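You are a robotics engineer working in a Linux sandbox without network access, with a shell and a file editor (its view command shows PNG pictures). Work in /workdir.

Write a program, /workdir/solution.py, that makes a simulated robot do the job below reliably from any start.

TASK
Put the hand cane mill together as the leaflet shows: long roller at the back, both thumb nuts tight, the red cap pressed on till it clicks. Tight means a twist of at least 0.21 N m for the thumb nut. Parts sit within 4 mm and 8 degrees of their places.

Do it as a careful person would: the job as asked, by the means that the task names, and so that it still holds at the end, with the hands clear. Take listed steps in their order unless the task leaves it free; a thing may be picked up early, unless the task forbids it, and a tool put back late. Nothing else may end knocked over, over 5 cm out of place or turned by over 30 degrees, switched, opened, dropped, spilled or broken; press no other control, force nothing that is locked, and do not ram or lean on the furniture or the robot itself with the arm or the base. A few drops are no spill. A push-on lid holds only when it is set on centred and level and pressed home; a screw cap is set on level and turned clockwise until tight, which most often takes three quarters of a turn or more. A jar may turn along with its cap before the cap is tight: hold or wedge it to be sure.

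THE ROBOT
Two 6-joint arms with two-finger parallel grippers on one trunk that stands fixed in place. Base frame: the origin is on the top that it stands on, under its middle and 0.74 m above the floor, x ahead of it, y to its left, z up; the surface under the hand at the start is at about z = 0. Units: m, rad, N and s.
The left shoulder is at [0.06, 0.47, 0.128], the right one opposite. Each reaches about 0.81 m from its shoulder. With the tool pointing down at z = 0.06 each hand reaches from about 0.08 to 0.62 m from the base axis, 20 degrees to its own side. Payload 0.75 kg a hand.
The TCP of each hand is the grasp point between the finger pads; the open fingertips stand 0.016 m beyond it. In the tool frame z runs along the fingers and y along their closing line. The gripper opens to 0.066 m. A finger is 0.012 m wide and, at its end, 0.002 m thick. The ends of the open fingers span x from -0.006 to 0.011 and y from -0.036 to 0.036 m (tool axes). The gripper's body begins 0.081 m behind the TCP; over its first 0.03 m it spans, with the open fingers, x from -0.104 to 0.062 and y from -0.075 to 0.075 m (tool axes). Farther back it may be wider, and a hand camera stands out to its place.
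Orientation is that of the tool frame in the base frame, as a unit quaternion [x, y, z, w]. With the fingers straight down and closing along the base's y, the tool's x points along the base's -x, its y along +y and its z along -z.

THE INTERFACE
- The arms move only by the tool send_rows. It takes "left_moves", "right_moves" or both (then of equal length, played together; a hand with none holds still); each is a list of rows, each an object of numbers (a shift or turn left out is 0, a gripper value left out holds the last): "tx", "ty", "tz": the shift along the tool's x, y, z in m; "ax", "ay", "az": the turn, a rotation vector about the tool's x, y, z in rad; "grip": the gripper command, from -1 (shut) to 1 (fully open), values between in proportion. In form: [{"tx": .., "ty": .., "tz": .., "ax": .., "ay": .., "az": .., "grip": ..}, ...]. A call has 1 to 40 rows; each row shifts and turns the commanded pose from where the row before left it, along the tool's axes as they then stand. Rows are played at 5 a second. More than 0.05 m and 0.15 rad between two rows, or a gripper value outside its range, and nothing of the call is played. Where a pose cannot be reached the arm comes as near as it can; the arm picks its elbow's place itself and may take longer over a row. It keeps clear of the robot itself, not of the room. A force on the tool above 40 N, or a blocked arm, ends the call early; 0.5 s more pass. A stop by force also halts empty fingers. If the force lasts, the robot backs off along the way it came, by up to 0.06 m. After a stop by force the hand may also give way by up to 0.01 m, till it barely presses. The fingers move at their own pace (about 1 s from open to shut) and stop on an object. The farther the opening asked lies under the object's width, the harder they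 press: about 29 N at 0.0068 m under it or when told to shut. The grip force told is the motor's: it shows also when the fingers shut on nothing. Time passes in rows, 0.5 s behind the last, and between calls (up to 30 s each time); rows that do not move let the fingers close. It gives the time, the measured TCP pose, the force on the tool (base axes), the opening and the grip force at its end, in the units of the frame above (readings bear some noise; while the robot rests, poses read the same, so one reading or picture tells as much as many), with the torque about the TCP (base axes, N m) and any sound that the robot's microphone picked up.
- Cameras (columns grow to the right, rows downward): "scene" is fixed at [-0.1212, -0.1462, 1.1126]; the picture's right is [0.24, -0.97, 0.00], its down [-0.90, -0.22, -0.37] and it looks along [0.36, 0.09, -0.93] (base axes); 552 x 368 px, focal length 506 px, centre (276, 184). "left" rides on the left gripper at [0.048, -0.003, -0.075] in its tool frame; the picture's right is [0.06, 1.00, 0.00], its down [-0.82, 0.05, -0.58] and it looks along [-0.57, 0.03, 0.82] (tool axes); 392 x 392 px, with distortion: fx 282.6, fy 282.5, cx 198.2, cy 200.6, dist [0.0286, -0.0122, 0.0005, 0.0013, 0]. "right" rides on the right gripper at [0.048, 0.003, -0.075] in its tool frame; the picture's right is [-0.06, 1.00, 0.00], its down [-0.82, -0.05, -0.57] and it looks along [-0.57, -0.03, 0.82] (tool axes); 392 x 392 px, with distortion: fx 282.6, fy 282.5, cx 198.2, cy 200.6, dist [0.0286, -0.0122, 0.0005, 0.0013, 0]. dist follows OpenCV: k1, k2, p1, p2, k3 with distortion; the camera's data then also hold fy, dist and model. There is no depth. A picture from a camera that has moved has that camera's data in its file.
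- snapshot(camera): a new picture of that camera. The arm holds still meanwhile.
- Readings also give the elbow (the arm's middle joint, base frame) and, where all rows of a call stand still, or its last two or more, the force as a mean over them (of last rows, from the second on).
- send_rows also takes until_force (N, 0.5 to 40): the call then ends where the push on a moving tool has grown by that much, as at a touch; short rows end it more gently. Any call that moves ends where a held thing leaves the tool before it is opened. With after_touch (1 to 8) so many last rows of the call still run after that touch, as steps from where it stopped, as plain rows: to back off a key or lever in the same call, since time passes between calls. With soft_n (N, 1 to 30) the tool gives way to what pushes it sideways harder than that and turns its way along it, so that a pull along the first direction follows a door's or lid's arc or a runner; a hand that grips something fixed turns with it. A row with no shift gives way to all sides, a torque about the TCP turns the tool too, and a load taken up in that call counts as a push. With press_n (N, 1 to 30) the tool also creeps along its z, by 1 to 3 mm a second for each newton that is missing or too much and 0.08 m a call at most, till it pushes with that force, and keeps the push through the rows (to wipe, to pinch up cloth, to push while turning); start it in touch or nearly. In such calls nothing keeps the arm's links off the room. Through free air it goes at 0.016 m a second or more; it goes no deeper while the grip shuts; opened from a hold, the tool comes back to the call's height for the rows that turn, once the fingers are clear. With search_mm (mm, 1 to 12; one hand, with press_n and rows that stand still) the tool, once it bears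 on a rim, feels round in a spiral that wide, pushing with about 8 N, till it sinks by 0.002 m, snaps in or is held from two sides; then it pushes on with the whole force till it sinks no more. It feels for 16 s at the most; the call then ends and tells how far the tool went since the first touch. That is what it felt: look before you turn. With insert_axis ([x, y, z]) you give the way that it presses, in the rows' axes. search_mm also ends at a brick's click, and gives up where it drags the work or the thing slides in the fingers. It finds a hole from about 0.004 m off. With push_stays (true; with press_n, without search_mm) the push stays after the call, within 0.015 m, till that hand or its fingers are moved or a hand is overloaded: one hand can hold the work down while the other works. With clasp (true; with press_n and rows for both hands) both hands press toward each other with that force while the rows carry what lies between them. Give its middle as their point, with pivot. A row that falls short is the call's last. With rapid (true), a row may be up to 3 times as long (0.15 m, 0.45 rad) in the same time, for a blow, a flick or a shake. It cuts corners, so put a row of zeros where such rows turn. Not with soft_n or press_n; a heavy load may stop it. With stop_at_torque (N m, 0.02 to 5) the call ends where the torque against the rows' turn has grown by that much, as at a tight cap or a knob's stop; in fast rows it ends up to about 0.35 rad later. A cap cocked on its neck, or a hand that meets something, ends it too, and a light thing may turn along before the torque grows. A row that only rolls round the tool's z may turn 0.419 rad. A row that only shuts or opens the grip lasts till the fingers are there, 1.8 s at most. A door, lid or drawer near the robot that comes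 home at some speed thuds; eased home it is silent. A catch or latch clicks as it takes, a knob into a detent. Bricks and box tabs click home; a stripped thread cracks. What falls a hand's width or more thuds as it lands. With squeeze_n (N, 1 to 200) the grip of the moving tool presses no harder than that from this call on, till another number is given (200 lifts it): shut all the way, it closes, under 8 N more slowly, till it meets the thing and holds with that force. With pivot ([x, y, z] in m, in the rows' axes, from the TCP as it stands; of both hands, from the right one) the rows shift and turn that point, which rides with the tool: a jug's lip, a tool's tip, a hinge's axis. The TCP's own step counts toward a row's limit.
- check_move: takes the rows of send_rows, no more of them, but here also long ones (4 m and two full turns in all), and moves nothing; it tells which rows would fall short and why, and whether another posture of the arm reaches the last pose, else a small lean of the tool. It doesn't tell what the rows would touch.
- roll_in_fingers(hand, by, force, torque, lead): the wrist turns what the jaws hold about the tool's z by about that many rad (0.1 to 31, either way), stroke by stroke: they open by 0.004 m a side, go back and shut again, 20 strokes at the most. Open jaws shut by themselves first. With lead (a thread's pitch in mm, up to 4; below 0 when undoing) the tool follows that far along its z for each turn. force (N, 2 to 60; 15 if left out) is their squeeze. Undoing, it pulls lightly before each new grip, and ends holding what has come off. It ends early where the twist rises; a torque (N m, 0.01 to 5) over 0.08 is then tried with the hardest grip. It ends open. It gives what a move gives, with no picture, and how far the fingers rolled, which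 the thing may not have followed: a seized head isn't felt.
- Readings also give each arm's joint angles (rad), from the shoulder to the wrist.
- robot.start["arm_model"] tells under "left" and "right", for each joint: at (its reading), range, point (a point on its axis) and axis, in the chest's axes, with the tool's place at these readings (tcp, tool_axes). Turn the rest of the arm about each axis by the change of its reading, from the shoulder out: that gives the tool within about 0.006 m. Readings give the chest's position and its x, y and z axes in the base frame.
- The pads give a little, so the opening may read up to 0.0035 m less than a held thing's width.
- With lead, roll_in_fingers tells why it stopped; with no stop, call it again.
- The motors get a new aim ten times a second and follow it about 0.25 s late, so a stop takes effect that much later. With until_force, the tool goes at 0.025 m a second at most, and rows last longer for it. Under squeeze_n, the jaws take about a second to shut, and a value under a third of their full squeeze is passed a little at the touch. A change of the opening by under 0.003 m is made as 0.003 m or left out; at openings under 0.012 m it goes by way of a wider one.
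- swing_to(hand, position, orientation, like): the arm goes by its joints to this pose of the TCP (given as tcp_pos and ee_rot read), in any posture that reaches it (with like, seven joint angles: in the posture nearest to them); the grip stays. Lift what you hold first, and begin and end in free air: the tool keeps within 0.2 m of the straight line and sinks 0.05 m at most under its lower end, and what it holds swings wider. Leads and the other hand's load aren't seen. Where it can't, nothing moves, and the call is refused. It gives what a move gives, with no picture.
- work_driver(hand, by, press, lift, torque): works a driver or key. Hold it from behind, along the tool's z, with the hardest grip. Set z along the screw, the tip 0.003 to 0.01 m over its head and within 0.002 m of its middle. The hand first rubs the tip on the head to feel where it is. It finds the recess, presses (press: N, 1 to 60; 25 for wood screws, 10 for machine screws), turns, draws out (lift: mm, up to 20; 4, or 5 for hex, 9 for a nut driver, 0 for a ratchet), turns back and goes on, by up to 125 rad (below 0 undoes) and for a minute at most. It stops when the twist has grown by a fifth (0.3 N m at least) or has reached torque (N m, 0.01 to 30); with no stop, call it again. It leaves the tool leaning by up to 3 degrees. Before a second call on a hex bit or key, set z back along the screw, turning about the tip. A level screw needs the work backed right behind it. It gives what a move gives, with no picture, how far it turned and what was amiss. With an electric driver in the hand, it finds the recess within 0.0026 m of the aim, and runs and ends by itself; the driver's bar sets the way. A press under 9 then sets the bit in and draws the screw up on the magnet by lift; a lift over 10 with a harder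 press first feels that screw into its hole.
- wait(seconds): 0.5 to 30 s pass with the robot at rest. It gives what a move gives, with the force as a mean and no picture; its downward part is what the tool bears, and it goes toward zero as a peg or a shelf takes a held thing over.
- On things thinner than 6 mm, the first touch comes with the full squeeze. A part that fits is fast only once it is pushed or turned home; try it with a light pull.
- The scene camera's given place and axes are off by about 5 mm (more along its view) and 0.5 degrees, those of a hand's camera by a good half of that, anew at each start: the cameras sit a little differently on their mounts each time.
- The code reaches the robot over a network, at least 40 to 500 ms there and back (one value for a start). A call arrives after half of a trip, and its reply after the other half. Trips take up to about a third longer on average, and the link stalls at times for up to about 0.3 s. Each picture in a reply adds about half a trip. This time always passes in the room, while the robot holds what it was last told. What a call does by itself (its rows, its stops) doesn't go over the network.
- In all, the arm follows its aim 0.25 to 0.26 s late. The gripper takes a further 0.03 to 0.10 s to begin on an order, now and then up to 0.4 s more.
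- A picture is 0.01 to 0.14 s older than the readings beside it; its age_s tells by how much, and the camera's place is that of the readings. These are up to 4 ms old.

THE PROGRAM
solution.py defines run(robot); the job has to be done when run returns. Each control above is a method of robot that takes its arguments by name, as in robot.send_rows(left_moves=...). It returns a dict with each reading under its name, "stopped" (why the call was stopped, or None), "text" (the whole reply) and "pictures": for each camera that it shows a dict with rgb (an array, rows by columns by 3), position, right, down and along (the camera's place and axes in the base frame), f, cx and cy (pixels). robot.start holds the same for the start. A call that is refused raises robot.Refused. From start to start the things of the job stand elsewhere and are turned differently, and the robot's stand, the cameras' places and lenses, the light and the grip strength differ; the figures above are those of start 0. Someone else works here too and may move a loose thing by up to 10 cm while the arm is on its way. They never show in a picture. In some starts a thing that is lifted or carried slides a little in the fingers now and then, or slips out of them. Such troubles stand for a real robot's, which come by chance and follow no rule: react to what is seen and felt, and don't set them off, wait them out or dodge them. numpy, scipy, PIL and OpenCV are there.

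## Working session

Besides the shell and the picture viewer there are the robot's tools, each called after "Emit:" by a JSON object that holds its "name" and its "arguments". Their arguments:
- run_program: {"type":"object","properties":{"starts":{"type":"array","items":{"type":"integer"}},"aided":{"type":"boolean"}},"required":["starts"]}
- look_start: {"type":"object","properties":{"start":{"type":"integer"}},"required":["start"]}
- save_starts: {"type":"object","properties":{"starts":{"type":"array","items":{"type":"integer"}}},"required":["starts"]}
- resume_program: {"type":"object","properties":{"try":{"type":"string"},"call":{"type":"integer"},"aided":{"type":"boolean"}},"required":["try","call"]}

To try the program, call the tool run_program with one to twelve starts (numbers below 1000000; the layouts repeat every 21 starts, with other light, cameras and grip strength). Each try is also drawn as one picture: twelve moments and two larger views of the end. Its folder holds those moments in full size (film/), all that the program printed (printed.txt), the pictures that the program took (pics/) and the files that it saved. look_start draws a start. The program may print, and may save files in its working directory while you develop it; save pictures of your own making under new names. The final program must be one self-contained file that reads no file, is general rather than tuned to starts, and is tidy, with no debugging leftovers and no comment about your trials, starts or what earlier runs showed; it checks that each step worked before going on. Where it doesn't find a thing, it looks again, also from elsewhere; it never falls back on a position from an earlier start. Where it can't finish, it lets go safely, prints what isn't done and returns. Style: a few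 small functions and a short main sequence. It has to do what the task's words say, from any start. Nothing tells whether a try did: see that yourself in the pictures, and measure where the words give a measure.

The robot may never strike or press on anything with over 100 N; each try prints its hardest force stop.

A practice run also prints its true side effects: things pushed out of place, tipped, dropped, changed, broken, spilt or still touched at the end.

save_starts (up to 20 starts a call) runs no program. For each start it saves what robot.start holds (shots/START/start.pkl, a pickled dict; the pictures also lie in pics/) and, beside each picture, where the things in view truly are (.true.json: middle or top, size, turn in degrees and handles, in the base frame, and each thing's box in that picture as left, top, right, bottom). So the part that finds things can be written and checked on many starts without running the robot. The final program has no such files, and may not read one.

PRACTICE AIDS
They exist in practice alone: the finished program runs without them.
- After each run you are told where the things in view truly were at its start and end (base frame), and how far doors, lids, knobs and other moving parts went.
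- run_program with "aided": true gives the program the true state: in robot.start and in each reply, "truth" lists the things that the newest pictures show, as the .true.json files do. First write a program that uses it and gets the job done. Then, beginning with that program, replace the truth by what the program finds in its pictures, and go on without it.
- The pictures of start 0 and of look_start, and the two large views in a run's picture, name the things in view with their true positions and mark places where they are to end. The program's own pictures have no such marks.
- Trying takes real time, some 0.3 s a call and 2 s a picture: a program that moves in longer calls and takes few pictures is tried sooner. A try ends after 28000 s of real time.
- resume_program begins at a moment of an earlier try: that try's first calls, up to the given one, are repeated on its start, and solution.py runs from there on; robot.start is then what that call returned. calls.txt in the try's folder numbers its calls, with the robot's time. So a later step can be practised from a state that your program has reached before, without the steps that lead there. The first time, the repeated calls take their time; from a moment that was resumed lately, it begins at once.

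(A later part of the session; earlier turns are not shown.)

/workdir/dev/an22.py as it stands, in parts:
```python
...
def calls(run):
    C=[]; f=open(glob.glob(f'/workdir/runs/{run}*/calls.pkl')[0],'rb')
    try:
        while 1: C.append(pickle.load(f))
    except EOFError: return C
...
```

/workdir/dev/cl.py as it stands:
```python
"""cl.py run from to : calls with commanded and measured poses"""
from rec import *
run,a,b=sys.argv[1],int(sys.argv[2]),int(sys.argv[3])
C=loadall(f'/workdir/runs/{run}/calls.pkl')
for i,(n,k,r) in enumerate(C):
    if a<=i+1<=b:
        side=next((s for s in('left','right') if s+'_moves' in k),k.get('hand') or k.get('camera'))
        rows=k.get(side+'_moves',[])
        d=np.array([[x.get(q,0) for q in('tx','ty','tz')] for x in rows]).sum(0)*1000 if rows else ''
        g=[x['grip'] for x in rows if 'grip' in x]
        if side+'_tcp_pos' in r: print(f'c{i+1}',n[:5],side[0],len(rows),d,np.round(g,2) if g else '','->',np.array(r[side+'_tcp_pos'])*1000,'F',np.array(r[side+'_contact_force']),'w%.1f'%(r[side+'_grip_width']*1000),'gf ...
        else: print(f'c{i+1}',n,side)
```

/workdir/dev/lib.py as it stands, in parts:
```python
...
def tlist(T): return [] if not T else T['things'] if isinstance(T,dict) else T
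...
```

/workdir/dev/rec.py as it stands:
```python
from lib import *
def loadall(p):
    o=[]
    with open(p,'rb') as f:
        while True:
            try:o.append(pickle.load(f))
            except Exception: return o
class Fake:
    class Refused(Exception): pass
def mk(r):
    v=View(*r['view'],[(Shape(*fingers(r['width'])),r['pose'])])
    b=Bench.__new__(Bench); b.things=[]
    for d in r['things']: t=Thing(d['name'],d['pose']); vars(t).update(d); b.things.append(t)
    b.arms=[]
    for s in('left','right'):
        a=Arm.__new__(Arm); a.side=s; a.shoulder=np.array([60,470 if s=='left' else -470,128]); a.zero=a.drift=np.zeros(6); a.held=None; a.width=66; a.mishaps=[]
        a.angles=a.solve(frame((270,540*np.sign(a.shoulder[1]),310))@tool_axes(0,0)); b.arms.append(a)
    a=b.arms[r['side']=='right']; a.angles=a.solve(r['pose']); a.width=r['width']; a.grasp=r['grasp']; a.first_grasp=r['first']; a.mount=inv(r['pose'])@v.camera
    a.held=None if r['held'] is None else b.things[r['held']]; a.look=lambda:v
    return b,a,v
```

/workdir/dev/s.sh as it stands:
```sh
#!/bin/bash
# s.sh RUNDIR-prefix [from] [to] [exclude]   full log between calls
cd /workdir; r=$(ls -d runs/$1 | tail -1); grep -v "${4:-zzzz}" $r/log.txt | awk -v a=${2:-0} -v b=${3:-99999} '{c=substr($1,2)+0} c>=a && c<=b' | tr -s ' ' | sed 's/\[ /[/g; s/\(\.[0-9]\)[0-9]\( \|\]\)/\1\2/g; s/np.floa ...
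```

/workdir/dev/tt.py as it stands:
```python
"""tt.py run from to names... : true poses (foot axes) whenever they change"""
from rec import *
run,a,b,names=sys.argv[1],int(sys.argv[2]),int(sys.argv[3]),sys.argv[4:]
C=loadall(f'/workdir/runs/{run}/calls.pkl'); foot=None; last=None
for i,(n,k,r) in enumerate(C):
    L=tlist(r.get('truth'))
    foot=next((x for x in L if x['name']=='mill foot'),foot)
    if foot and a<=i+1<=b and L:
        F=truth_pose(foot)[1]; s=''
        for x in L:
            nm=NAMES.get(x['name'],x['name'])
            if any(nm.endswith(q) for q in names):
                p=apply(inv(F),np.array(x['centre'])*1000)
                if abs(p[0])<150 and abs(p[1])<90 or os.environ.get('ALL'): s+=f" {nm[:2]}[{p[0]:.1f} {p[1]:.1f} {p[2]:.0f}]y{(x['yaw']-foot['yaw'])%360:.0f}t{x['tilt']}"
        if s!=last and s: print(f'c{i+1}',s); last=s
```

```bash
cd /workdir; W=190 dev/s.sh 041_start39 0 9999 | grep -n "=====\|TROUBLE" | tail -8; n=$(grep "===== nut" runs/041_start39/log.txt | head -1 | cut -d' ' -f1 | tr -d c); W=200 dev/s.sh 041_start39 $n 9999 | head -110
```

```text
275:c355 #78 ===== long roller t756 cpu106
318:c396 #90 ===== spacer t822 cpu107
361:c439 #102 ===== spacer t894 cpu110
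413:c488 #114 ===== plate t980 cpu112
495:c564 #128 ===== nut t1103 cpu113
537:c674 #138 TROUBLE the nut does not get tight
544:c716 #150 ===== nut t1473 cpu131
545:c716 #150 TROUBLE no way to take the nut to its place
c564 #127 MILL 0.7 597 [-0.3 0.1 -0.6 0.0 0.2 0.0]
c564 #128 RESULT plate 0.7 [0.8 -1.0 -0.0 0.0 -0.1 -0.0] [([-0.7, 9.8, 103.0], 0, 0)]
c564 #128 ===== nut t1103 cpu113
c564 #128 PLAN nut right 6.9 lean 0 [327.3 -269.5 11. ]
c567 #128 SIGHT nut 0.9 154 [-0.4 -0.5 -0.0]
c570 #129 SIGHT nut 0.7 197 [-0.1 -0.2 -0.4]
c572 #130 SIGHT nut 0.7 226 [0.2 0.1 -0.3]
c573 #131 miss [0.0 -0.3 0.5 -0.0 0.0 -0.2 ]
c576 #131 LOAD nut 0.7 [0.0 0.0 0.4 -0.0 0.5 0.1] 29.8
c578 #133 MILL 0.9 217 [1.7 0.6 1.4 1.0 -0.1 0.0]
c578 #133 LOAD nut 0.6 [-0.0 -0.0 0.0 -0.0 -0.4 -0.0] 29.8
c578 #134 SEEN [-3.1 -1.0 24.8 0.1 -1.5 0.2]
c579 #134 at [-1.1 0.0 21.2] F [-0.2 -0.3 1.9] strain -inf 0 T(-105 11 136) t1
c581 #135 MILL 0.9 206 [-0.0 -0.1 0.2 -0. -0.0 -0.0]
c581 #135 LOAD nut 0.6 [0.0 -0.0 -0.0 -0.0 -0.1 0.1] 29.8
c581 #136 SEEN [-0.4 0.1 15.9 -0.0 -0.2 -0.1]
c581 #136 at [-0.2 -0.0 15.9] F [0.2 2.5 1.1] strain -inf 0 T(-105 10 131) t1
c582 #136 at [-0.4 -0.7 14.0] F [1. 0.8 1.5] strain 0.0 0 T(-105 10 129) t1
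c583 #136 at [0.1 -0.1 13.7 ] F [0.7 1.5 1.8] strain 1.0 0.7 T(-105 10 128) t1
c584 #136 at [-0.3 -0.3 13.0] F [0.9 2.9 4.7] strain 4.4 1.2 T(-105 10 128) t1
c585 #136 at [-0.8 0.0 11.6] F [-0.6 0.8 2.6] strain 2.0 0.9 T(-105 10 126) t1
c586 #136 at [-0.7 -0.2 10.4] F [0.5 1.8 2.1] strain 1.4 0.8 T(-105 10 125) t1
c587 #136 at [-0.7 -0.1 9.9] F [-0.3 0.3 2. ] strain 1.9 1.4 T(-105 10 125) t1
c588 #136 at [-1.4 -0.5 7.8] F [-0.6 1.5 6.3] strain 5.2 0.4 T(-105 11 122) t0
c589 #136 at [-1.4 -0.5 7.8] F [0.2 2.2 9.1] strain 9.1 1.5 T(-105 11 122) t0
c590 #137 MILL 0.9 200 [-0.2 0.6 -0.7 0.2 0.0 0.0]
c590 #137 LOAD nut 0.6 [0.2 -0.0 -0.3 0.0 0.1 0.0] 29.8
c590 #138 SEEN [-1.7 0.3 8.7 -0.1 -0.1 0.4]
c590 #138 PECK nut [0. 0.] IN [-1.4 -0.6 8.8] T(-105 11 122) t0
c590 #138 RANGE -2.7 2.75
c593 #138 stroke 2.7 True 0.0 [0.7 2. 2.9] [([-104.7, 11.2, 122.0], 246, 0)]
c598 #138 stroke 8.2 True 0.0 [2.1 4.7 0.2] [([-104.7, 11.2, 121.0], 292, 0)]
c603 #138 stroke 13.7 True 0.0 [1.1 3.4 0.3] [([-104.7, 11.2, 120.0], 338, 0)]
c608 #138 stroke 19.1 True 0.0 [-0.1 -0.5 -0.7] [([-104.7, 11.2, 119.0], 25, 0)]
c613 #138 stroke 24.6 True 0.0 [-0.6 -1.7 -1.8] [([-104.7, 11.2, 117.0], 69, 0)]
c618 #138 stroke 28.0 True 0.0 [1.7 3.4 1.2] [([-104.7, 11.2, 117.0], 236, 0)]
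c624 #138 stroke 33.5 True 0.0 [0.1 1.2 -0.5] [([-104.7, 11.2, 116.0], 281, 0)]
c630 #138 ROBOT send_rows stopped in row 11 (right hand): the torque grew by the amount asked; the commanded pose is now the measured one
c631 #138 stroke 38.3 False 0.0 [1.1 0.8 0.2] [([-104.7, 11.2, 115.0], 37, 0)]
c650 #138 TIGHTEN [0.0 0.0 0.0 -0.0 0. 0. 0.0 0. 0.0 0.0 0.0 0.0 0. 0. ]
c652 #138 stroke 43.1 True 0.0 [-1. -1.4 -0.5] [([-105.0, 10.0, 115.0], 37, 0)]
c658 #138 stroke 48.6 True 0.0 [-0.4 -0.8 0.7] [([-105.0, 10.0, 115.0], 36, 0)]
c664 #138 stroke 54.1 True 0.0 [-1.1 -3.2 0.6] [([-105.0, 10.0, 115.0], 35, 0)]
c670 #138 stroke 59.6 True 0.0 [-1.1 -0.7 0.8] [([-105.0, 10.0, 115.0], 35, 0)]
c674 #138 TROUBLE the nut does not get tight
c687 #138 CANDIDATE 4.3 [223.7 39.6 122.9 ] 90
c697 #142 EXAMINE nut [223.7 39.6 122.9 ] 0.2 265 [217.8 46.2 106.6] 27
c697 #142 CANDIDATE 3.6 [317.8 -30.4 45.9 ] 90
c707 #146 EXAMINE nut [317.8 -30.4 45.9 ] 0.2 212 [306.3 -30.8 32.5] 47
c707 #146 CANDIDATE 3.4 [290.2 -59.5 15.9 ] 90
c716 #150 EXAMINE nut [290.2 -59.5 15.9 ] 0.4 99 [285.7 -51.3 -2.1 ] 37
c716 #150 ===== nut t1473 cpu131
c716 #150 TROUBLE no way to take the nut to its place
c727 #150 CANDIDATE 4.7 [309.2 -37.2 41. ] 0
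c736 #154 EXAMINE nut [309.2 -37.2 41. ] 0.2 269 [318.8 -27.7 27.5] 66
c736 #154 CANDIDATE 4.4 [291.0 -62.2 15.9 ] 90
c745 #158 EXAMINE nut [291.0 -62.2 15.9 ] 0.3 116 [291.2 -52.9 -1.6] 7
c745 #158 CANDIDATE 4.3 [346.2 1.3 11. ] 0
c754 #158 FAR True [4.0 -2.2 6.6]
c755 #162 EXAMINE nut [346.2 1.3 11. ] 0.2 400 [359.2 12.0 -2.3] 86
c758 #162 FAR True [-1.3 -4.5 -5.7]
c802 #162 CANDIDATE 4.7 [410.9 -329.4 15.9 ] 90
c810 #166 EXAMINE nut [410.9 -329.4 15.9 ] 0.3 346 [420.0 -332.7 1.4 ] 134
c810 #166 CANDIDATE 4.4 [402.1 -246.7 15.9 ] 90
c818 #170 EXAMINE nut [402.1 -246.7 15.9 ] 0.3 375 [411.6 -244.3 1.1] 92
c818 #170 CANDIDATE 4.3 [396.1 -390.9 11. ] 0
c827 #174 EXAMINE nut [396.1 -390.9 11. ] 0.2 327 [400.8 -392.2 4.1 ] 40
c874 #174 CANDIDATE 6.4 [437.9 -247.1 15.9 ] 90
c882 #178 EXAMINE nut [437.9 -247.1 15.9 ] 0.3 364 [445.3 -245.3 2.4] 94
c882 #178 CANDIDATE 5.2 [437.1 -399.1 15.9 ] 90
c891 #182 EXAMINE nut [437.1 -399.1 15.9 ] 0.3 371 [434.7 -397.1 3.2] 79
c891 #182 CANDIDATE 5.0 [413.1 -305.8 15.9 ] 90
c899 #186 EXAMINE nut [413.1 -305.8 15.9 ] 0.2 399 [416.3 -307.6 8.3] 113
c946 #186 CANDIDATE 5.1 [410.5 -350.1 15.9 ] 90
c955 #190 EXAMINE nut [410.5 -350.1 15.9 ] 0.3 386 [419.3 -340.1 2.3] 32
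c955 #190 CANDIDATE 4.5 [474.4 -719.0 15.9 ] 90
c957 #190 FAR True [-4.4 -5.8 -1.2]
c964 #194 EXAMINE nut [474.4 -719.0 15.9 ] 0.2 427 [467.1 -726.2 8.1] 90
c964 #194 CANDIDATE 4.1 [532.7 170.9 45.9 ] 90
c974 #198 EXAMINE nut [532.7 170.9 45.9 ] 0.2 374 [532.5 170.1 39.4] 94
c975 #198 END 2250.1 292.648985678 332 MB
```

```bash
cd /workdir; for s in 36 37 38 40 41 42 43 45 47 49 50; do echo "--- $s"; W=150 dev/s.sh 041_start$s 0 9999 | grep "TROUBLE\|AUDIT.*[A-Z]\{3\}\|CRASH\|stuck\|ROCK\|PRESS\|FAR\|ROBOT" | cut -c1-150 | sed 's/\[(\[.*//' ; done
```

```text
--- 36
c147 #16 ROBOT send_rows stopped in row 3 (left hand): the held thing left the tool; the commanded pose is now the measured one
c148 #16 TROUBLE the left arm stopped short
c274 #50 TROUBLE the bush is not where it should be
c461 #96 FAR True [-3.0 0.7 -7.5]
c668 #142 ROCK (0, 0) 10.0 10.5 
c756 #156 ROBOT send_rows stopped in row 8 (right hand): the torque grew by the amount asked; the commanded pose is now the measured one
c867 #172 ROBOT send_rows stopped in row 5 (left hand): the torque grew by the amount asked; the commanded pose is now the measured one
c928 #186 TROUBLE the gear is not where it should be
c985 #201 PECK gear [0. 0.] stuck [-0.1 0.9 14.8] T(38 0 131) t1
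c986 #201 FAR False [-0.3 -1.2 -7.4]
c1003 #207 TROUBLE no way to take the gear to its place
c1177 #247 TROUBLE the cap does not sit in its place
c1213 #257 PECK cap [0. 0.] stuck [-0.6 -0.3 8.9] 
c1223 #263 TROUBLE the cap does not sit in its place
c1266 #275 TROUBLE the cap does not sit in its place
c1308 #285 PECK cap [0. 0.] stuck [1.3 0.6 8.8 ] 
c1322 #287 ROBOT send_rows heard: snap
c1330 #291 TROUBLE the cap does not sit in its place
c1340 #294 ROBOT send_rows heard: pop
c1377 #304 ROBOT send_rows heard: snap
c1377 #304 PRESS 18 [-0.3 -0.9 22.1] [270.1 65.6 180.5]
--- 37
c89 #0 FAR True [-0.6 1.6 -8.8]
c146 #13 TROUBLE the bush is not where it should be
c183 #21 FAR True [1.1 -0.1 7.6]
c233 #39 PECK bush [0. 0.] stuck [1.9 1.1 13.0] T(1 23 41) t5
c262 #48 TROUBLE the fingers do not get round the bush
c317 #65 FAR True [-1.9 -0.1 -11.7 ]
c368 #78 FAR False [-2.5 2.1 -9.4]
c371 #79 FAR True [-0.1 1.0 -9.3]
c412 #87 PECK short roller [0. 0.] stuck [0.7 -3.2 19.6] T(40 1 90) t4
c431 #91 FAR False [1.1 -1.2 7.8]
c447 #97 FAR False [-1.7 0.8 -7.9]
c450 #98 FAR True [-0.6 -0.6 -9.7]
c499 #106 FAR False [0.5 -0.3 9.1]
c501 #108 FAR True [-6.8 -1.6 0.9]
c657 #144 ROCK (0, 0) 9.5 10.9 
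c751 #160 ROBOT send_rows stopped in row 6 (right hand): the torque grew by the amount asked; the commanded pose is now the measured one
c824 #170 ROBOT send_rows stopped in row 6 (right hand): the torque grew by the amount asked; the commanded pose is now the measured one
c1011 #223 FAR True [25.6 0.5 2.1]
c1047 #232 ROBOT send_rows heard: snap
c1047 #232 PRESS 18 [0.7 -0.3 21. ] [209.2 -123.7 180.5 ]
--- 38
c140 #13 TROUBLE the bush is not where it should be
c224 #39 PECK bush [0. 0.] stuck [0.1 0.4 9.4] T(40 -0 38) t10
c273 #55 PECK bush [0. 0.] stuck [-2.0 2.3 13.1] T(-39 2 41) t9
c312 #66 FAR True [-3.3 -2.6 -10.2]
c315 #68 FAR True [-0.5 0.5 -7.0]
c391 #87 FAR False [0.2 -0.3 7.3]
c710 #149 ROBOT send_rows stopped in row 17 (right hand): the torque grew by the amount asked; the commanded pose is now the measured one
c821 #165 ROBOT send_rows stopped in row 9 (left hand): the torque grew by the amount asked; the commanded pose is now the measured one
c904 #182 ROBOT send_rows stopped in row 20 (right hand): the held thing left the tool; the commanded pose is now the measured one
c905 #182 TROUBLE the right arm stopped short
c1105 #238 PECK cap [0. 0.] stuck [0.1 -0.4 8.9] 
c1126 #242 PECK cap [0. 0.] stuck [0.7 -0.9 9.6 ] 
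c1144 #246 PECK cap [1.5 0. ] stuck [0.7 0.3 9.8] 
c1161 #250 PECK cap [-1.5 0. ] stuck [0.8 -0.9 9.8] 
c1186 #254 PECK cap [0. 1.5] stuck [-0.1 0.5 9.8] 
c1202 #258 PECK cap [-0. -1.5] stuck [1.0 -0.7 9.7] 
c1202 #258 TROUBLE the cap does not go in
c1229 #264 ROBOT send_rows stopped in row 3 (left hand): the force on the tool passed its limit at 40 N (the readings are from after the stop); the co
c1230 #264 TROUBLE the left arm stopped short
c1282 #278 PECK cap [0. 0.] stuck [1.6 -0.9 11.8] 
c1318 #285 ROBOT send_rows heard: snap
c1318 #285 PRESS 18 [-1.9 4.2 20.7] [350.7 29.5 181.9]
--- 40
c622 #134 ROBOT send_rows stopped in row 8 (right hand): the torque grew by the amount asked; the commanded pose is now the measured one
c734 #150 ROBOT send_rows stopped in row 5 (left hand): the torque grew by the amount asked; the commanded pose is now the measured one
c788 #162 PECK drive gear [0. 0.] stuck [-0.0 1.1 37.1 ] T(1 22 158) t2
c997 #219 ROBOT send_rows heard: snap
c997 #219 PRESS 18 [0.4 1. 20.6] [210.2 105.8 181.5]
--- 41
c314 #68 FAR True [-3.3 1.8 -9.4]
c368 #81 FAR False [-1.8 0.1 -7.1 ]
c369 #82 TROUBLE the fingers hold the roller by its corners
c371 #82 FAR False [-0.3 3.0 -6.5]
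c406 #89 FAR True [-1.9 0.5 -10.4]
c436 #97 FAR False [-0.3 -1.8 7.1]
c663 #151 ROBOT send_rows stopped in row 8 (right hand): the torque grew by the amount asked; the commanded pose is now the measured one
c771 #167 ROBOT send_rows stopped in row 6 (right hand): the torque grew by the amount asked; the commanded pose is now the measured one
c905 #209 FAR True [4.1 -6.2 4.2]
c986 #230 ROBOT send_rows heard: snap
c986 #230 PRESS 18 [0.1 -1.9 20.7] [161.7 -121.8 181.1 ]
--- 42
c99 #0 FAR True [-0.5 0.6 10.9]
c268 #53 FAR True [-1.2 2.3 -7.1]
c305 #61 FAR False [0.5 -1.6 9.8]
c455 #94 FAR False [0.3 -0.3 10.3]
c609 #132 ROCK (0, 0) 0.0 15.0 
c699 #146 ROBOT send_rows stopped in row 9 (right hand): the torque grew by the amount asked; the commanded pose is now the measured one
c813 #164 ROBOT send_rows stopped in row 40 (right hand): the torque grew by the amount asked; the commanded pose is now the measured one
c999 #218 FAR True [-6.2 2.0 4.1]
c1031 #227 ROBOT send_rows heard: snap
c1031 #227 PRESS 18 [-0.1 -1.7 22.7] [248.0 -132.7 181.2]
--- 43
c242 #46 PECK bush [0. 0.] stuck [1.1 -4.4 13.4] T(3 23 41) t11
c278 #57 FAR True [-5.2 1.8 -4.5]
c363 #79 FAR False [1.3 -0.3 8.1]
c381 #84 FAR False [-5.0 -3.1 -6.8]
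c428 #93 FAR False [-1.5 -1.8 9.9]
c578 #131 ROCK (0, 0) 10.4 10.5 
c590 #133 ROCK (-3, 1) 9.2 12.0 
c602 #135 ROCK (-3, -1) 2.0 14.9 
c693 #151 ROBOT send_rows stopped in row 5 (right hand): the torque grew by the amount asked; the commanded pose is now the measured one
c765 #161 ROBOT send_rows stopped in row 8 (right hand): the torque grew by the amount asked; the commanded pose is now the measured one
c950 #218 TROUBLE the cap has shifted too far in the fingers
c977 #225 TROUBLE the cap left the fingers
c1039 #242 ROBOT send_rows heard: snap
c1039 #242 PRESS 18 [-1.1 -1.5 20.8] [246.1 -103.4 180.8]
--- 45
c165 #4 FAR True [3.9 -1.8 7.1]
c300 #53 FAR True [-2.1 -1.8 -7.1]
c390 #73 FAR True [-3. -0.2 -13.8]
c393 #75 FAR True [2.3 0.0 -7.0]
c543 #110 FAR True [-6.2 -2.4 2.6]
c653 #134 ROCK (0, 0) 7.0 8.3 
c740 #148 ROBOT send_rows stopped in row 8 (right hand): the torque grew by the amount asked; the commanded pose is now the measured one
c815 #160 ROBOT send_rows stopped in row 8 (right hand): the torque grew by the amount asked; the commanded pose is now the measured one
c999 #214 FAR True [8.0 1.1 0.2]
c1028 #222 FAR True [-6.7 0.8 -1.8]
c1034 #223 PRESS 18 [0.2 -3.2 19.9] [166.2 -48.8 181.8]
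c1035 #223 ROBOT swing_to heard: snap
--- 47
c179 #26 TROUBLE the bush is not where it should be
c336 #71 FAR True [-1.7 1.1 -6.7]
c380 #79 FAR True [3.4 3.8 6.9]
c393 #83 FAR False [-0. -0.4 -8.6]
c395 #84 FAR True [-2.2 1.5 -9.7]
c434 #92 PECK long roller [0. 0.] stuck [0.0 -0.9 18.6] T(3 23 109) t2
c448 #96 PECK long roller [0. 0.] stuck [-0.1 -1. 17.9] T(4 23 109) t0
c470 #100 PECK long roller [1.5 0. ] stuck [0.2 -1.9 18.1] T(3 23 109) t2
c492 #104 FAR False [-0.8 -1.6 7.7]
c658 #144 ROCK (0, 0) 9.2 10.4 
c758 #158 ROBOT send_rows stopped in row 9 (right hand): the torque grew by the amount asked; the commanded pose is now the measured one
c863 #174 ROBOT send_rows stopped in row 9 (left hand): the torque grew by the amount asked; the commanded pose is now the measured one
c1013 #216 FAR True [6.2 -5.5 2.5 ]
c1083 #237 ROBOT send_rows heard: snap
c1083 #237 PRESS 18 [-0.6 -1.5 22. ] [231.1 -10.3 181.1]
--- 49
c381 #84 PECK long roller [0. 0.] stuck [0.1 -0.2 5.6 ] T(2 22 91) t1
c451 #107 TROUBLE the fingers do not get round the spacer
c461 #110 TROUBLE the fingers do not get round the spacer
c478 #114 FAR True [-4.2 5.0 -5.1]
c495 #122 PECK spacer [0. 0.] stuck [2.5 0.3 90.4] T(-103 12 156) t175
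c580 #140 ROCK (0, 0) 8.6 10.1 
c608 #142 ROCK (-3, 1) 6.8 7.5 
c697 #156 ROBOT send_rows stopped in row 4 (left hand): the torque grew by the amount asked; the commanded pose is now the measured one
c800 #174 ROBOT send_rows stopped in row 5 (left hand): the torque grew by the amount asked; the commanded pose is now the measured one
c899 #203 ROBOT send_rows stopped in row 18 (right hand): the held thing left the tool; the commanded pose is now the measured one
c900 #203 TROUBLE the right arm stopped short
c1083 #246 PECK cap [0. 0.] stuck [0.2 -1.3 16.5] 
c1113 #253 ROBOT send_rows heard: snap
c1113 #253 PRESS 18 [-0.1 2. 20.6] [228.0 155.6 181.8]
--- 50
c261 #52 FAR True [-1.5 -1.0 -8.8]
c324 #66 FAR True [2.4 1.3 -10.8 ]
c327 #68 FAR True [0.4 1.0 -12.1]
c330 #70 FAR True [-0.4 1.2 -11.6]
c370 #80 FAR True [-0.6 1.5 -9.5]
c372 #82 FAR True [-1.4 -0.4 -9.6]
c414 #88 FAR False [-0.3 -0.1 8.1]
c658 #142 ROBOT send_rows stopped in row 7 (right hand): the torque grew by the amount asked; the commanded pose is now the measured one
c731 #152 ROBOT send_rows stopped in row 5 (right hand): the torque grew by the amount asked; the commanded pose is now the measured one
c913 #207 TROUBLE the cap has shifted too far in the fingers
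c951 #215 TROUBLE the cap left the fingers
c977 #220 TROUBLE the cap is not where it should be
c1003 #225 TROUBLE the cap is not where it should be
c1057 #239 PECK cap [0. 0.] stuck [1.1 0.5 12.4] T(-3 25 169) t4
c1071 #243 PECK cap [0. 0.] stuck [0.4 0.4 12.1] T(-3 24 169) t2
c1098 #250 PRESS 18 [-0.3 0. 20.9] [254.4 -110.3 181.8]
c1100 #250 ROBOT send_rows heard: snap
```

```bash
cd /workdir/dev; export OMP_NUM_THREADS=1 OPENBLAS_NUM_THREADS=1; python3 cl.py 041_start39 622 676 | cut -c1-190; ALL=1 python3 tt.py 041_start39 620 690 foot nut | cut -c1-150; python3 - <<'EOF'
from rec import *
C=loadall('/workdir/runs/041_start39/calls.pkl')
last=None
for i in range(560,700):
    r=C[i][2]
    for t in tlist(r.get('truth')):
        if t['name']=='mill foot' and (t['centre'],t['yaw'])!=last: last=(t['centre'],t['yaw']); print(i+1,last)
print([ (i+1,C[i][2].get('right_torque')) for i in range(628,653)])
EOF
```

```text
c622 send_ r 1 [0 0 0] [-0.15] -> [271.8 -43.  128.8] F [0.3 1.9 0.2] w30.7 gf 12.3 [ 1.12  0.47  1.24 -0.02  1.48 -2.75]  t1205.8
c623 send_ r 40 [0. 0. 0.]  -> [271.8 -43.1 128.1] F [-0.6 -0.6 -0.4] w30.4 gf 11.9 [ 1.12  0.47  1.24 -0.02  1.48  1.24]  t1214.5
c624 send_ r 15 [0. 0. 0.]  -> [271.7 -43.1 127.9] F [ 0.1  1.2 -0.5] w30.4 gf 12.1 [ 1.12  0.47  1.24 -0.02  1.48  2.73]  t1218.1
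c625 send_ r 1 [0 0 0] [0.24] -> [271.3 -44.1 128.6] F [-0.7 -0.1 -0.1] w40.6 gf 0.0 [ 1.12  0.47  1.24 -0.02  1.49  2.74]  t1219.1
c626 send_ r 1 [0.   0.   1.09]  -> [271.4 -43.9 128.7] F [-0.2 -0.3  0. ] w40.6 gf 0.0 [ 1.12  0.47  1.24 -0.02  1.49  2.74]  t1219.9
c627 send_ r 14 [0. 0. 0.]  -> [271.8 -43.2 128.1] F [2.1 3.8 0.4] w40.6 gf 0.0 [ 1.12  0.47  1.24 -0.02  1.48 -2.75]  t1223.4
c628 send_ r 1 [0 0 0] [-0.15] -> [271.3 -43.2 128.1] F [0.3 1.1 0.5] w31.0 gf 12.8 [ 1.12  0.47  1.24 -0.02  1.48 -2.75]  t1224.4
c629 send_ r 40 [0. 0. 0.]  -> [272.1 -43.  127.6] F [2.4 4.5 0.9] w31.0 gf 12.8 [ 1.12  0.47  1.24 -0.02  1.48  1.16]  t1233.0
c630 send_ r 16 [0. 0. 0.]  -> [266.7 -35.8 127.3] F [-2.5 -1.9  0.1] w28.2 gf 3.5 [ 1.13  0.47  1.24 -0.01  1.46  2.12] stopped in row 11 (right hand): the torque grew by the amoun t1236.8
c631 swing r 0   -> [266.7 -35.8 127.2] F [1.1 0.8 0.2] w28.2 gf 3.7 [ 1.13  0.47  1.24 -0.01  1.46  2.12]  t1237.6
c632 send_ r 1 [0 0 0] [0.24] -> [266.7 -35.8 127.3] F [ 0.3  0.6 -0.9] w41.2 gf 0.0 [ 1.13  0.47  1.24 -0.01  1.46  2.12]  t1238.6
c633 send_ r 1 [0.   0.   0.97]  -> [266.7 -35.8 127.4] F [0.  1.3 0.6] w41.2 gf 0.1 [ 1.13  0.47  1.24 -0.01  1.46  2.12]  t1239.4
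c634 send_ r 12 [0. 0. 0.]  -> [311.4 -60.5 130.6] F [14.  -5.4  1.6] w39.4 gf 0.1 [ 1.04  0.46  1.25 -0.05  1.45 -2.7 ]  t1242.4
c635 send_ r 1 [0 0 0] [-0.15] -> [302.5 -56.3 131.5] F [ 5.8 -9.8  1.4] w27.0 gf 0.2 [ 1.06  0.46  1.25 -0.04  1.45 -2.73]  t1243.4
c636 send_ r 1 [0 0 0] [-1.] -> [265.3 -36.9 131.2] F [-1.6 -2.5  0. ] w0.0 gf 25.8 [ 1.13  0.46  1.25 -0.01  1.45 -2.75]  t1244.6
c637 send_ r 1 [0. 0. 0.]  -> [265.4 -36.8 131.2] F [-2.1 -1.9 -0.5] w0.0 gf 25.4 [ 1.13  0.46  1.25 -0.01  1.45 -2.71]  t1245.5
c638 send_ r 1 [0. 0. 0.]  -> [265.4 -36.8 131.2] F [-2.2 -4.2 -0.1] w0.0 gf 25.9 [ 1.13  0.46  1.25 -0.01  1.45 -2.66]  t1246.3
c639 send_ r 1 [0. 0. 0.]  -> [265.4 -36.7 131.2] F [-1.4 -2.8  0.4] w0.0 gf 25.6 [ 1.13  0.46  1.25 -0.01  1.45 -2.61]  t1247.1
c640 send_ r 1 [0. 0. 0.]  -> [265.5 -36.6 131.2] F [-0.8 -2.7 -0.2] w0.0 gf 26.1 [ 1.13  0.46  1.25 -0.01  1.45 -2.56]  t1247.9
c641 send_ r 1 [0. 0. 0.]  -> [265.5 -36.6 131.1] F [-1.4 -2.8 -1.1] w0.0 gf 25.4 [ 1.13  0.46  1.25 -0.01  1.45 -2.51]  t1248.7
c642 send_ r 1 [0. 0. 0.]  -> [265.6 -36.5 131.1] F [-2.3 -4.5 -0.7] w0.0 gf 25.8 [ 1.13  0.46  1.25 -0.01  1.45 -2.45]  t1249.5
c643 send_ r 1 [0. 0. 0.]  -> [265.6 -36.5 131.1] F [-0.6 -2.9 -0.4] w0.0 gf 25.8 [ 1.13  0.46  1.25 -0.01  1.45 -2.4 ]  t1250.3
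c644 send_ r 1 [0. 0. 0.]  -> [265.6 -36.4 131.1] F [-2.  -4.1 -0.9] w0.0 gf 26.1 [ 1.13  0.46  1.25 -0.01  1.45 -2.35]  t1251.1
c645 send_ r 1 [0. 0. 0.]  -> [266.5 -36.6 130.8] F [-2.8 -7.  -2.5] w0.0 gf 25.6 [ 1.13  0.46  1.24 -0.01  1.46 -2.3 ]  t1251.9
c646 send_ r 1 [0. 0. 0.]  -> [266.6 -36.5 130.8] F [-1.2 -5.1 -1.1] w0.0 gf 26.1 [ 1.13  0.46  1.24 -0.01  1.46 -2.25]  t1252.8
c647 send_ r 1 [0. 0. 0.]  -> [266.6 -36.4 130.8] F [-0.4 -1.2  1.6] w0.0 gf 25.7 [ 1.13  0.46  1.24 -0.01  1.46 -2.2 ]  t1253.6
c648 send_ r 1 [0. 0. 0.]  -> [266.6 -36.4 130.7] F [-0.9 -0.9  0.8] w0.0 gf 26.1 [ 1.13  0.46  1.24 -0.01  1.46 -2.15]  t1254.5
c649 send_ r 1 [0. 0. 0.]  -> [266.6 -36.4 130.7] F [-2.2 -2.8  0. ] w0.0 gf 25.7 [ 1.13  0.46  1.24 -0.01  1.46 -2.1 ]  t1255.3
c650 send_ r 1 [0. 0. 0.]  -> [266.6 -36.3 130.7] F [-1.6 -0.3  0. ] w0.0 gf 25.7 [ 1.13  0.46  1.24 -0.01  1.46 -2.05]  t1256.1
c651 send_ r 40 [0. 0. 0.]  -> [266.7 -35.  130.2] F [-0.7 -1.  -0.7] w0.0 gf 25.4 [ 1.13  0.46  1.24 -0.01  1.45  1.87]  t1264.8
c652 send_ r 9 [0. 0. 0.]  -> [266.4 -35.3 130.1] F [-1.  -1.4 -0.5] w0.0 gf 26.1 [ 1.13  0.46  1.24 -0.01  1.45  2.75]  t1267.2
c653 send_ r 1 [0 0 0] [0.24] -> [259.8 -34.9 130.6] F [-3.6 -3.3  3.8] w40.6 gf 0.1 [ 1.14  0.46  1.24 -0.    1.46  2.76]  t1268.6
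c654 send_ r 1 [0.   0.   0.96]  -> [259.8 -34.9 130.6] F [-5.4 -3.4  5. ] w40.6 gf 0.1 [ 1.14  0.46  1.24 -0.    1.46  2.76]  t1269.4
c655 send_ r 14 [0. 0. 0.]  -> [306.9 -61.5 130.8] F [  6.7 -15.    1.1] w39.1 gf 0.1 [ 1.05  0.45  1.25 -0.05  1.46 -2.72]  t1272.9
c656 send_ r 1 [0 0 0] [-0.15] -> [300.8 -56.4 130.9] F [  6.  -12.3   1.8] w26.4 gf 0.1 [ 1.06  0.45  1.25 -0.04  1.45 -2.73]  t1273.9
c657 send_ r 40 [0. 0. 0.]  -> [266.2 -35.5 130.3] F [0.3 2.  1.5] w28.2 gf 0.1 [ 1.13  0.46  1.25 -0.01  1.45  1.23]  t1282.5
c658 send_ r 15 [0. 0. 0.]  -> [265.7 -35.5 130.1] F [-0.4 -0.8  0.7] w28.2 gf 0.0 [ 1.13  0.46  1.25 -0.01  1.45  2.72]  t1286.1
c659 send_ r 1 [0 0 0] [0.24] -> [259.6 -34.8 130.3] F [-5.8 -7.7  1.6] w40.3 gf 0.1 [ 1.14  0.46  1.25 -0.01  1.46  2.74]  t1287.1
c660 send_ r 1 [0.   0.   1.08]  -> [259.6 -34.8 130.3] F [-5.  -7.   3.6] w40.3 gf 0.0 [ 1.14  0.46  1.25 -0.01  1.46  2.74]  t1287.9
c661 send_ r 14 [0. 0. 0.]  -> [307.8 -61.5 130.1] F [  9.8 -11.9   2.9] w38.7 gf 0.1 [ 1.04  0.46  1.25 -0.05  1.45 -2.74]  t1291.3
c662 send_ r 1 [0 0 0] [-0.15] -> [300.7 -56.1 130.7] F [  3.3 -13.1   1.4] w26.4 gf 0.1 [ 1.06  0.46  1.25 -0.04  1.45 -2.75]  t1292.3
c663 send_ r 40 [0. 0. 0.]  -> [267.4 -36.3 128.4] F [1.6 1.6 1.1] w27.9 gf 0.0 [ 1.13  0.46  1.25 -0.01  1.44  1.23]  t1301.3
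c664 send_ r 15 [0. 0. 0.]  -> [265.4 -35.8 128.5] F [-1.1 -3.2  0.6] w27.9 gf 0.1 [ 1.13  0.46  1.25 -0.01  1.45  2.73]  t1305.2
c665 send_ r 1 [0 0 0] [0.24] -> [259.2 -35.2 128.8] F [-4.5 -3.8  5.3] w40.0 gf 0.1 [ 1.14  0.46  1.25 -0.    1.46  2.75]  t1306.2
c666 send_ r 1 [0.   0.   1.09]  -> [259.2 -35.2 128.8] F [-4.3 -5.8  3.7] w40.0 gf 0.1 [ 1.14  0.46  1.25 -0.    1.46  2.75]  t1307.0
c667 send_ r 14 [0. 0. 0.]  -> [307.1 -61.3 129.5] F [  6.4 -14.6   0.8] w38.7 gf 0.0 [ 1.04  0.46  1.25 -0.04  1.46 -2.73]  t1310.4
c668 send_ r 1 [0 0 0] [-0.15] -> [301.3 -56.2 129.6] F [  6.1 -11.4   3.9] w25.7 gf 0.0 [ 1.06  0.46  1.25 -0.04  1.45 -2.75]  t1311.4
c669 send_ r 40 [0. 0. 0.]  -> [266.2 -36.  127.1] F [-1.7 -4.9 -1.9] w27.6 gf 0.0 [ 1.13  0.46  1.25 -0.01  1.44  1.24]  t1320.2
c670 send_ r 15 [0. 0. 0.]  -> [265.  -35.1 127.2] F [-1.1 -0.7  0.8] w27.6 gf 0.0 [ 1.13  0.46  1.25 -0.01  1.44  2.73]  t1323.8
c671 send_ r 1 [0 0 0] [0.24] -> [258.8 -34.5 127.4] F [-5.6 -7.4  1.4] w40.0 gf 0.1 [ 1.15  0.46  1.25 -0.01  1.45  2.75]  t1324.8
c672 send_ r 1 [0.   0.   1.09]  -> [258.8 -34.5 127.4] F [-6.3 -6.9  2.7] w40.0 gf 0.0 [ 1.15  0.46  1.25 -0.01  1.45  2.75]  t1325.6
c673 send_ r 14 [0. 0. 0.]  -> [309.4 -61.8 127.2] F [  7.9 -13.5   2.2] w38.4 gf 0.1 [ 1.04  0.46  1.26 -0.05  1.45 -2.73]  t1329.0
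c674 send_ r 1 [0 0 0] [-0.15] -> [303.7 -57.3 127.6] F [ 7.4 -9.4  3.7] w26.4 gf 0.1 [ 1.05  0.46  1.26 -0.04  1.45 -2.74]  t1330.0
c675 send_ r 1 [0 0 0] [-1.] -> [265.3 -36.5 126.9] F [-3.1 -6.  -1.4] w0.0 gf 25.7 [ 1.13  0.46  1.25 -0.01  1.45 -2.75]  t1331.7
c676 send_ r 12 [ -1.18   1.27 -68.47]  -> [265.2 -36.3 183. ] F [ 0.7  0.1 -2.5] w0.0 gf 25.8 [ 1.13  0.45  1.09 -0.01  1.62 -2.76]  t1334.7
c620  fo[0.0 -8.0 61]y0t0 nu[-104.7 11.2 117]y235t0 nu[-220.7 101.7 8]y129t0
c623  fo[0.0 -8.0 61]y0t0 nu[-104.7 11.2 116]y7t0 nu[-220.7 101.7 8]y129t0
c624  fo[0.0 -8.0 61]y0t0 nu[-104.7 11.2 116]y281t0 nu[-220.7 101.7 8]y129t0
c629  fo[0.0 -8.0 61]y0t0 nu[-104.7 11.2 115]y57t0 nu[-220.7 101.7 8]y129t0
c630  fo[0.0 -8.0 61]y0t0 nu[-104.7 11.2 115]y37t0 nu[-220.7 101.7 8]y129t0
c634  fo[0.0 -8.0 61]y0t0 nu[-105.0 10.0 115]y38t0 nu[-203.6 151.1 8]y121t0
c636  fo[0.0 -8.0 61]y0t0 nu[-105.0 10.0 115]y37t0 nu[-203.6 151.1 8]y121t0
c655  fo[0.0 -8.0 61]y0t0 nu[-105.0 10.0 115]y36t0 nu[-203.6 151.1 8]y121t0
c663  fo[0.0 -8.0 61]y0t0 nu[-105.0 10.0 115]y35t0 nu[-203.6 151.1 8]y121t0
c673  fo[0.0 -8.0 61]y0t0 nu[-104.7 11.8 115]y34t0 nu[-200.8 154.6 8]y120t0
561 ([0.22, 0.06, 0.061], 126.0)
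634 ([0.234, 0.074, 0.061], 134.0)
673 ([0.234, 0.074, 0.061], 135.0)
[(629, [0.1, -0.01, 0.08]), (630, [0.12, -0.09, -0.03]), (631, [-0.02, 0.02, 0.0]), (632, [0.02, 0.0, -0.04]), (633, [-0.11, 0.06, -0.01]), (634, [-0.1, 0.05, -0.37]), (635, [0.08, -0.09, -0.15]), (636, [-0.08, -0.02, -0.04]), (637, [-0.05, -0.02, 0.02]), (638, [-0.05, -0.05, 0.05]), (639, [-0.06, -0.01, 0.02]), (640, [-0.05, 0.0, -0.04]), (641, [-0.04, -0.03, 0.0]), (642, [-0.05, -0.05, 0.0]), (643, [-0.04, -0.04, 0.01]), (644, [0.0, -0.05, 0.0]), (645, [0.16, -0.03, 0.01]), (646, [-0.01, -0.02, 0.02]), (647, [-0.09, 0.02, 0.02]), (648, [-0.08, -0.02, 0.01]), (649, [0.02, -0.05, 0.0]), (650, [0.01, -0.07, 0.0]), (651, [0.08, -0.03, 0.01]), (652, [0.02, -0.04, 0.04]), (653, [-0.09, -0.05, -0.1])]
```

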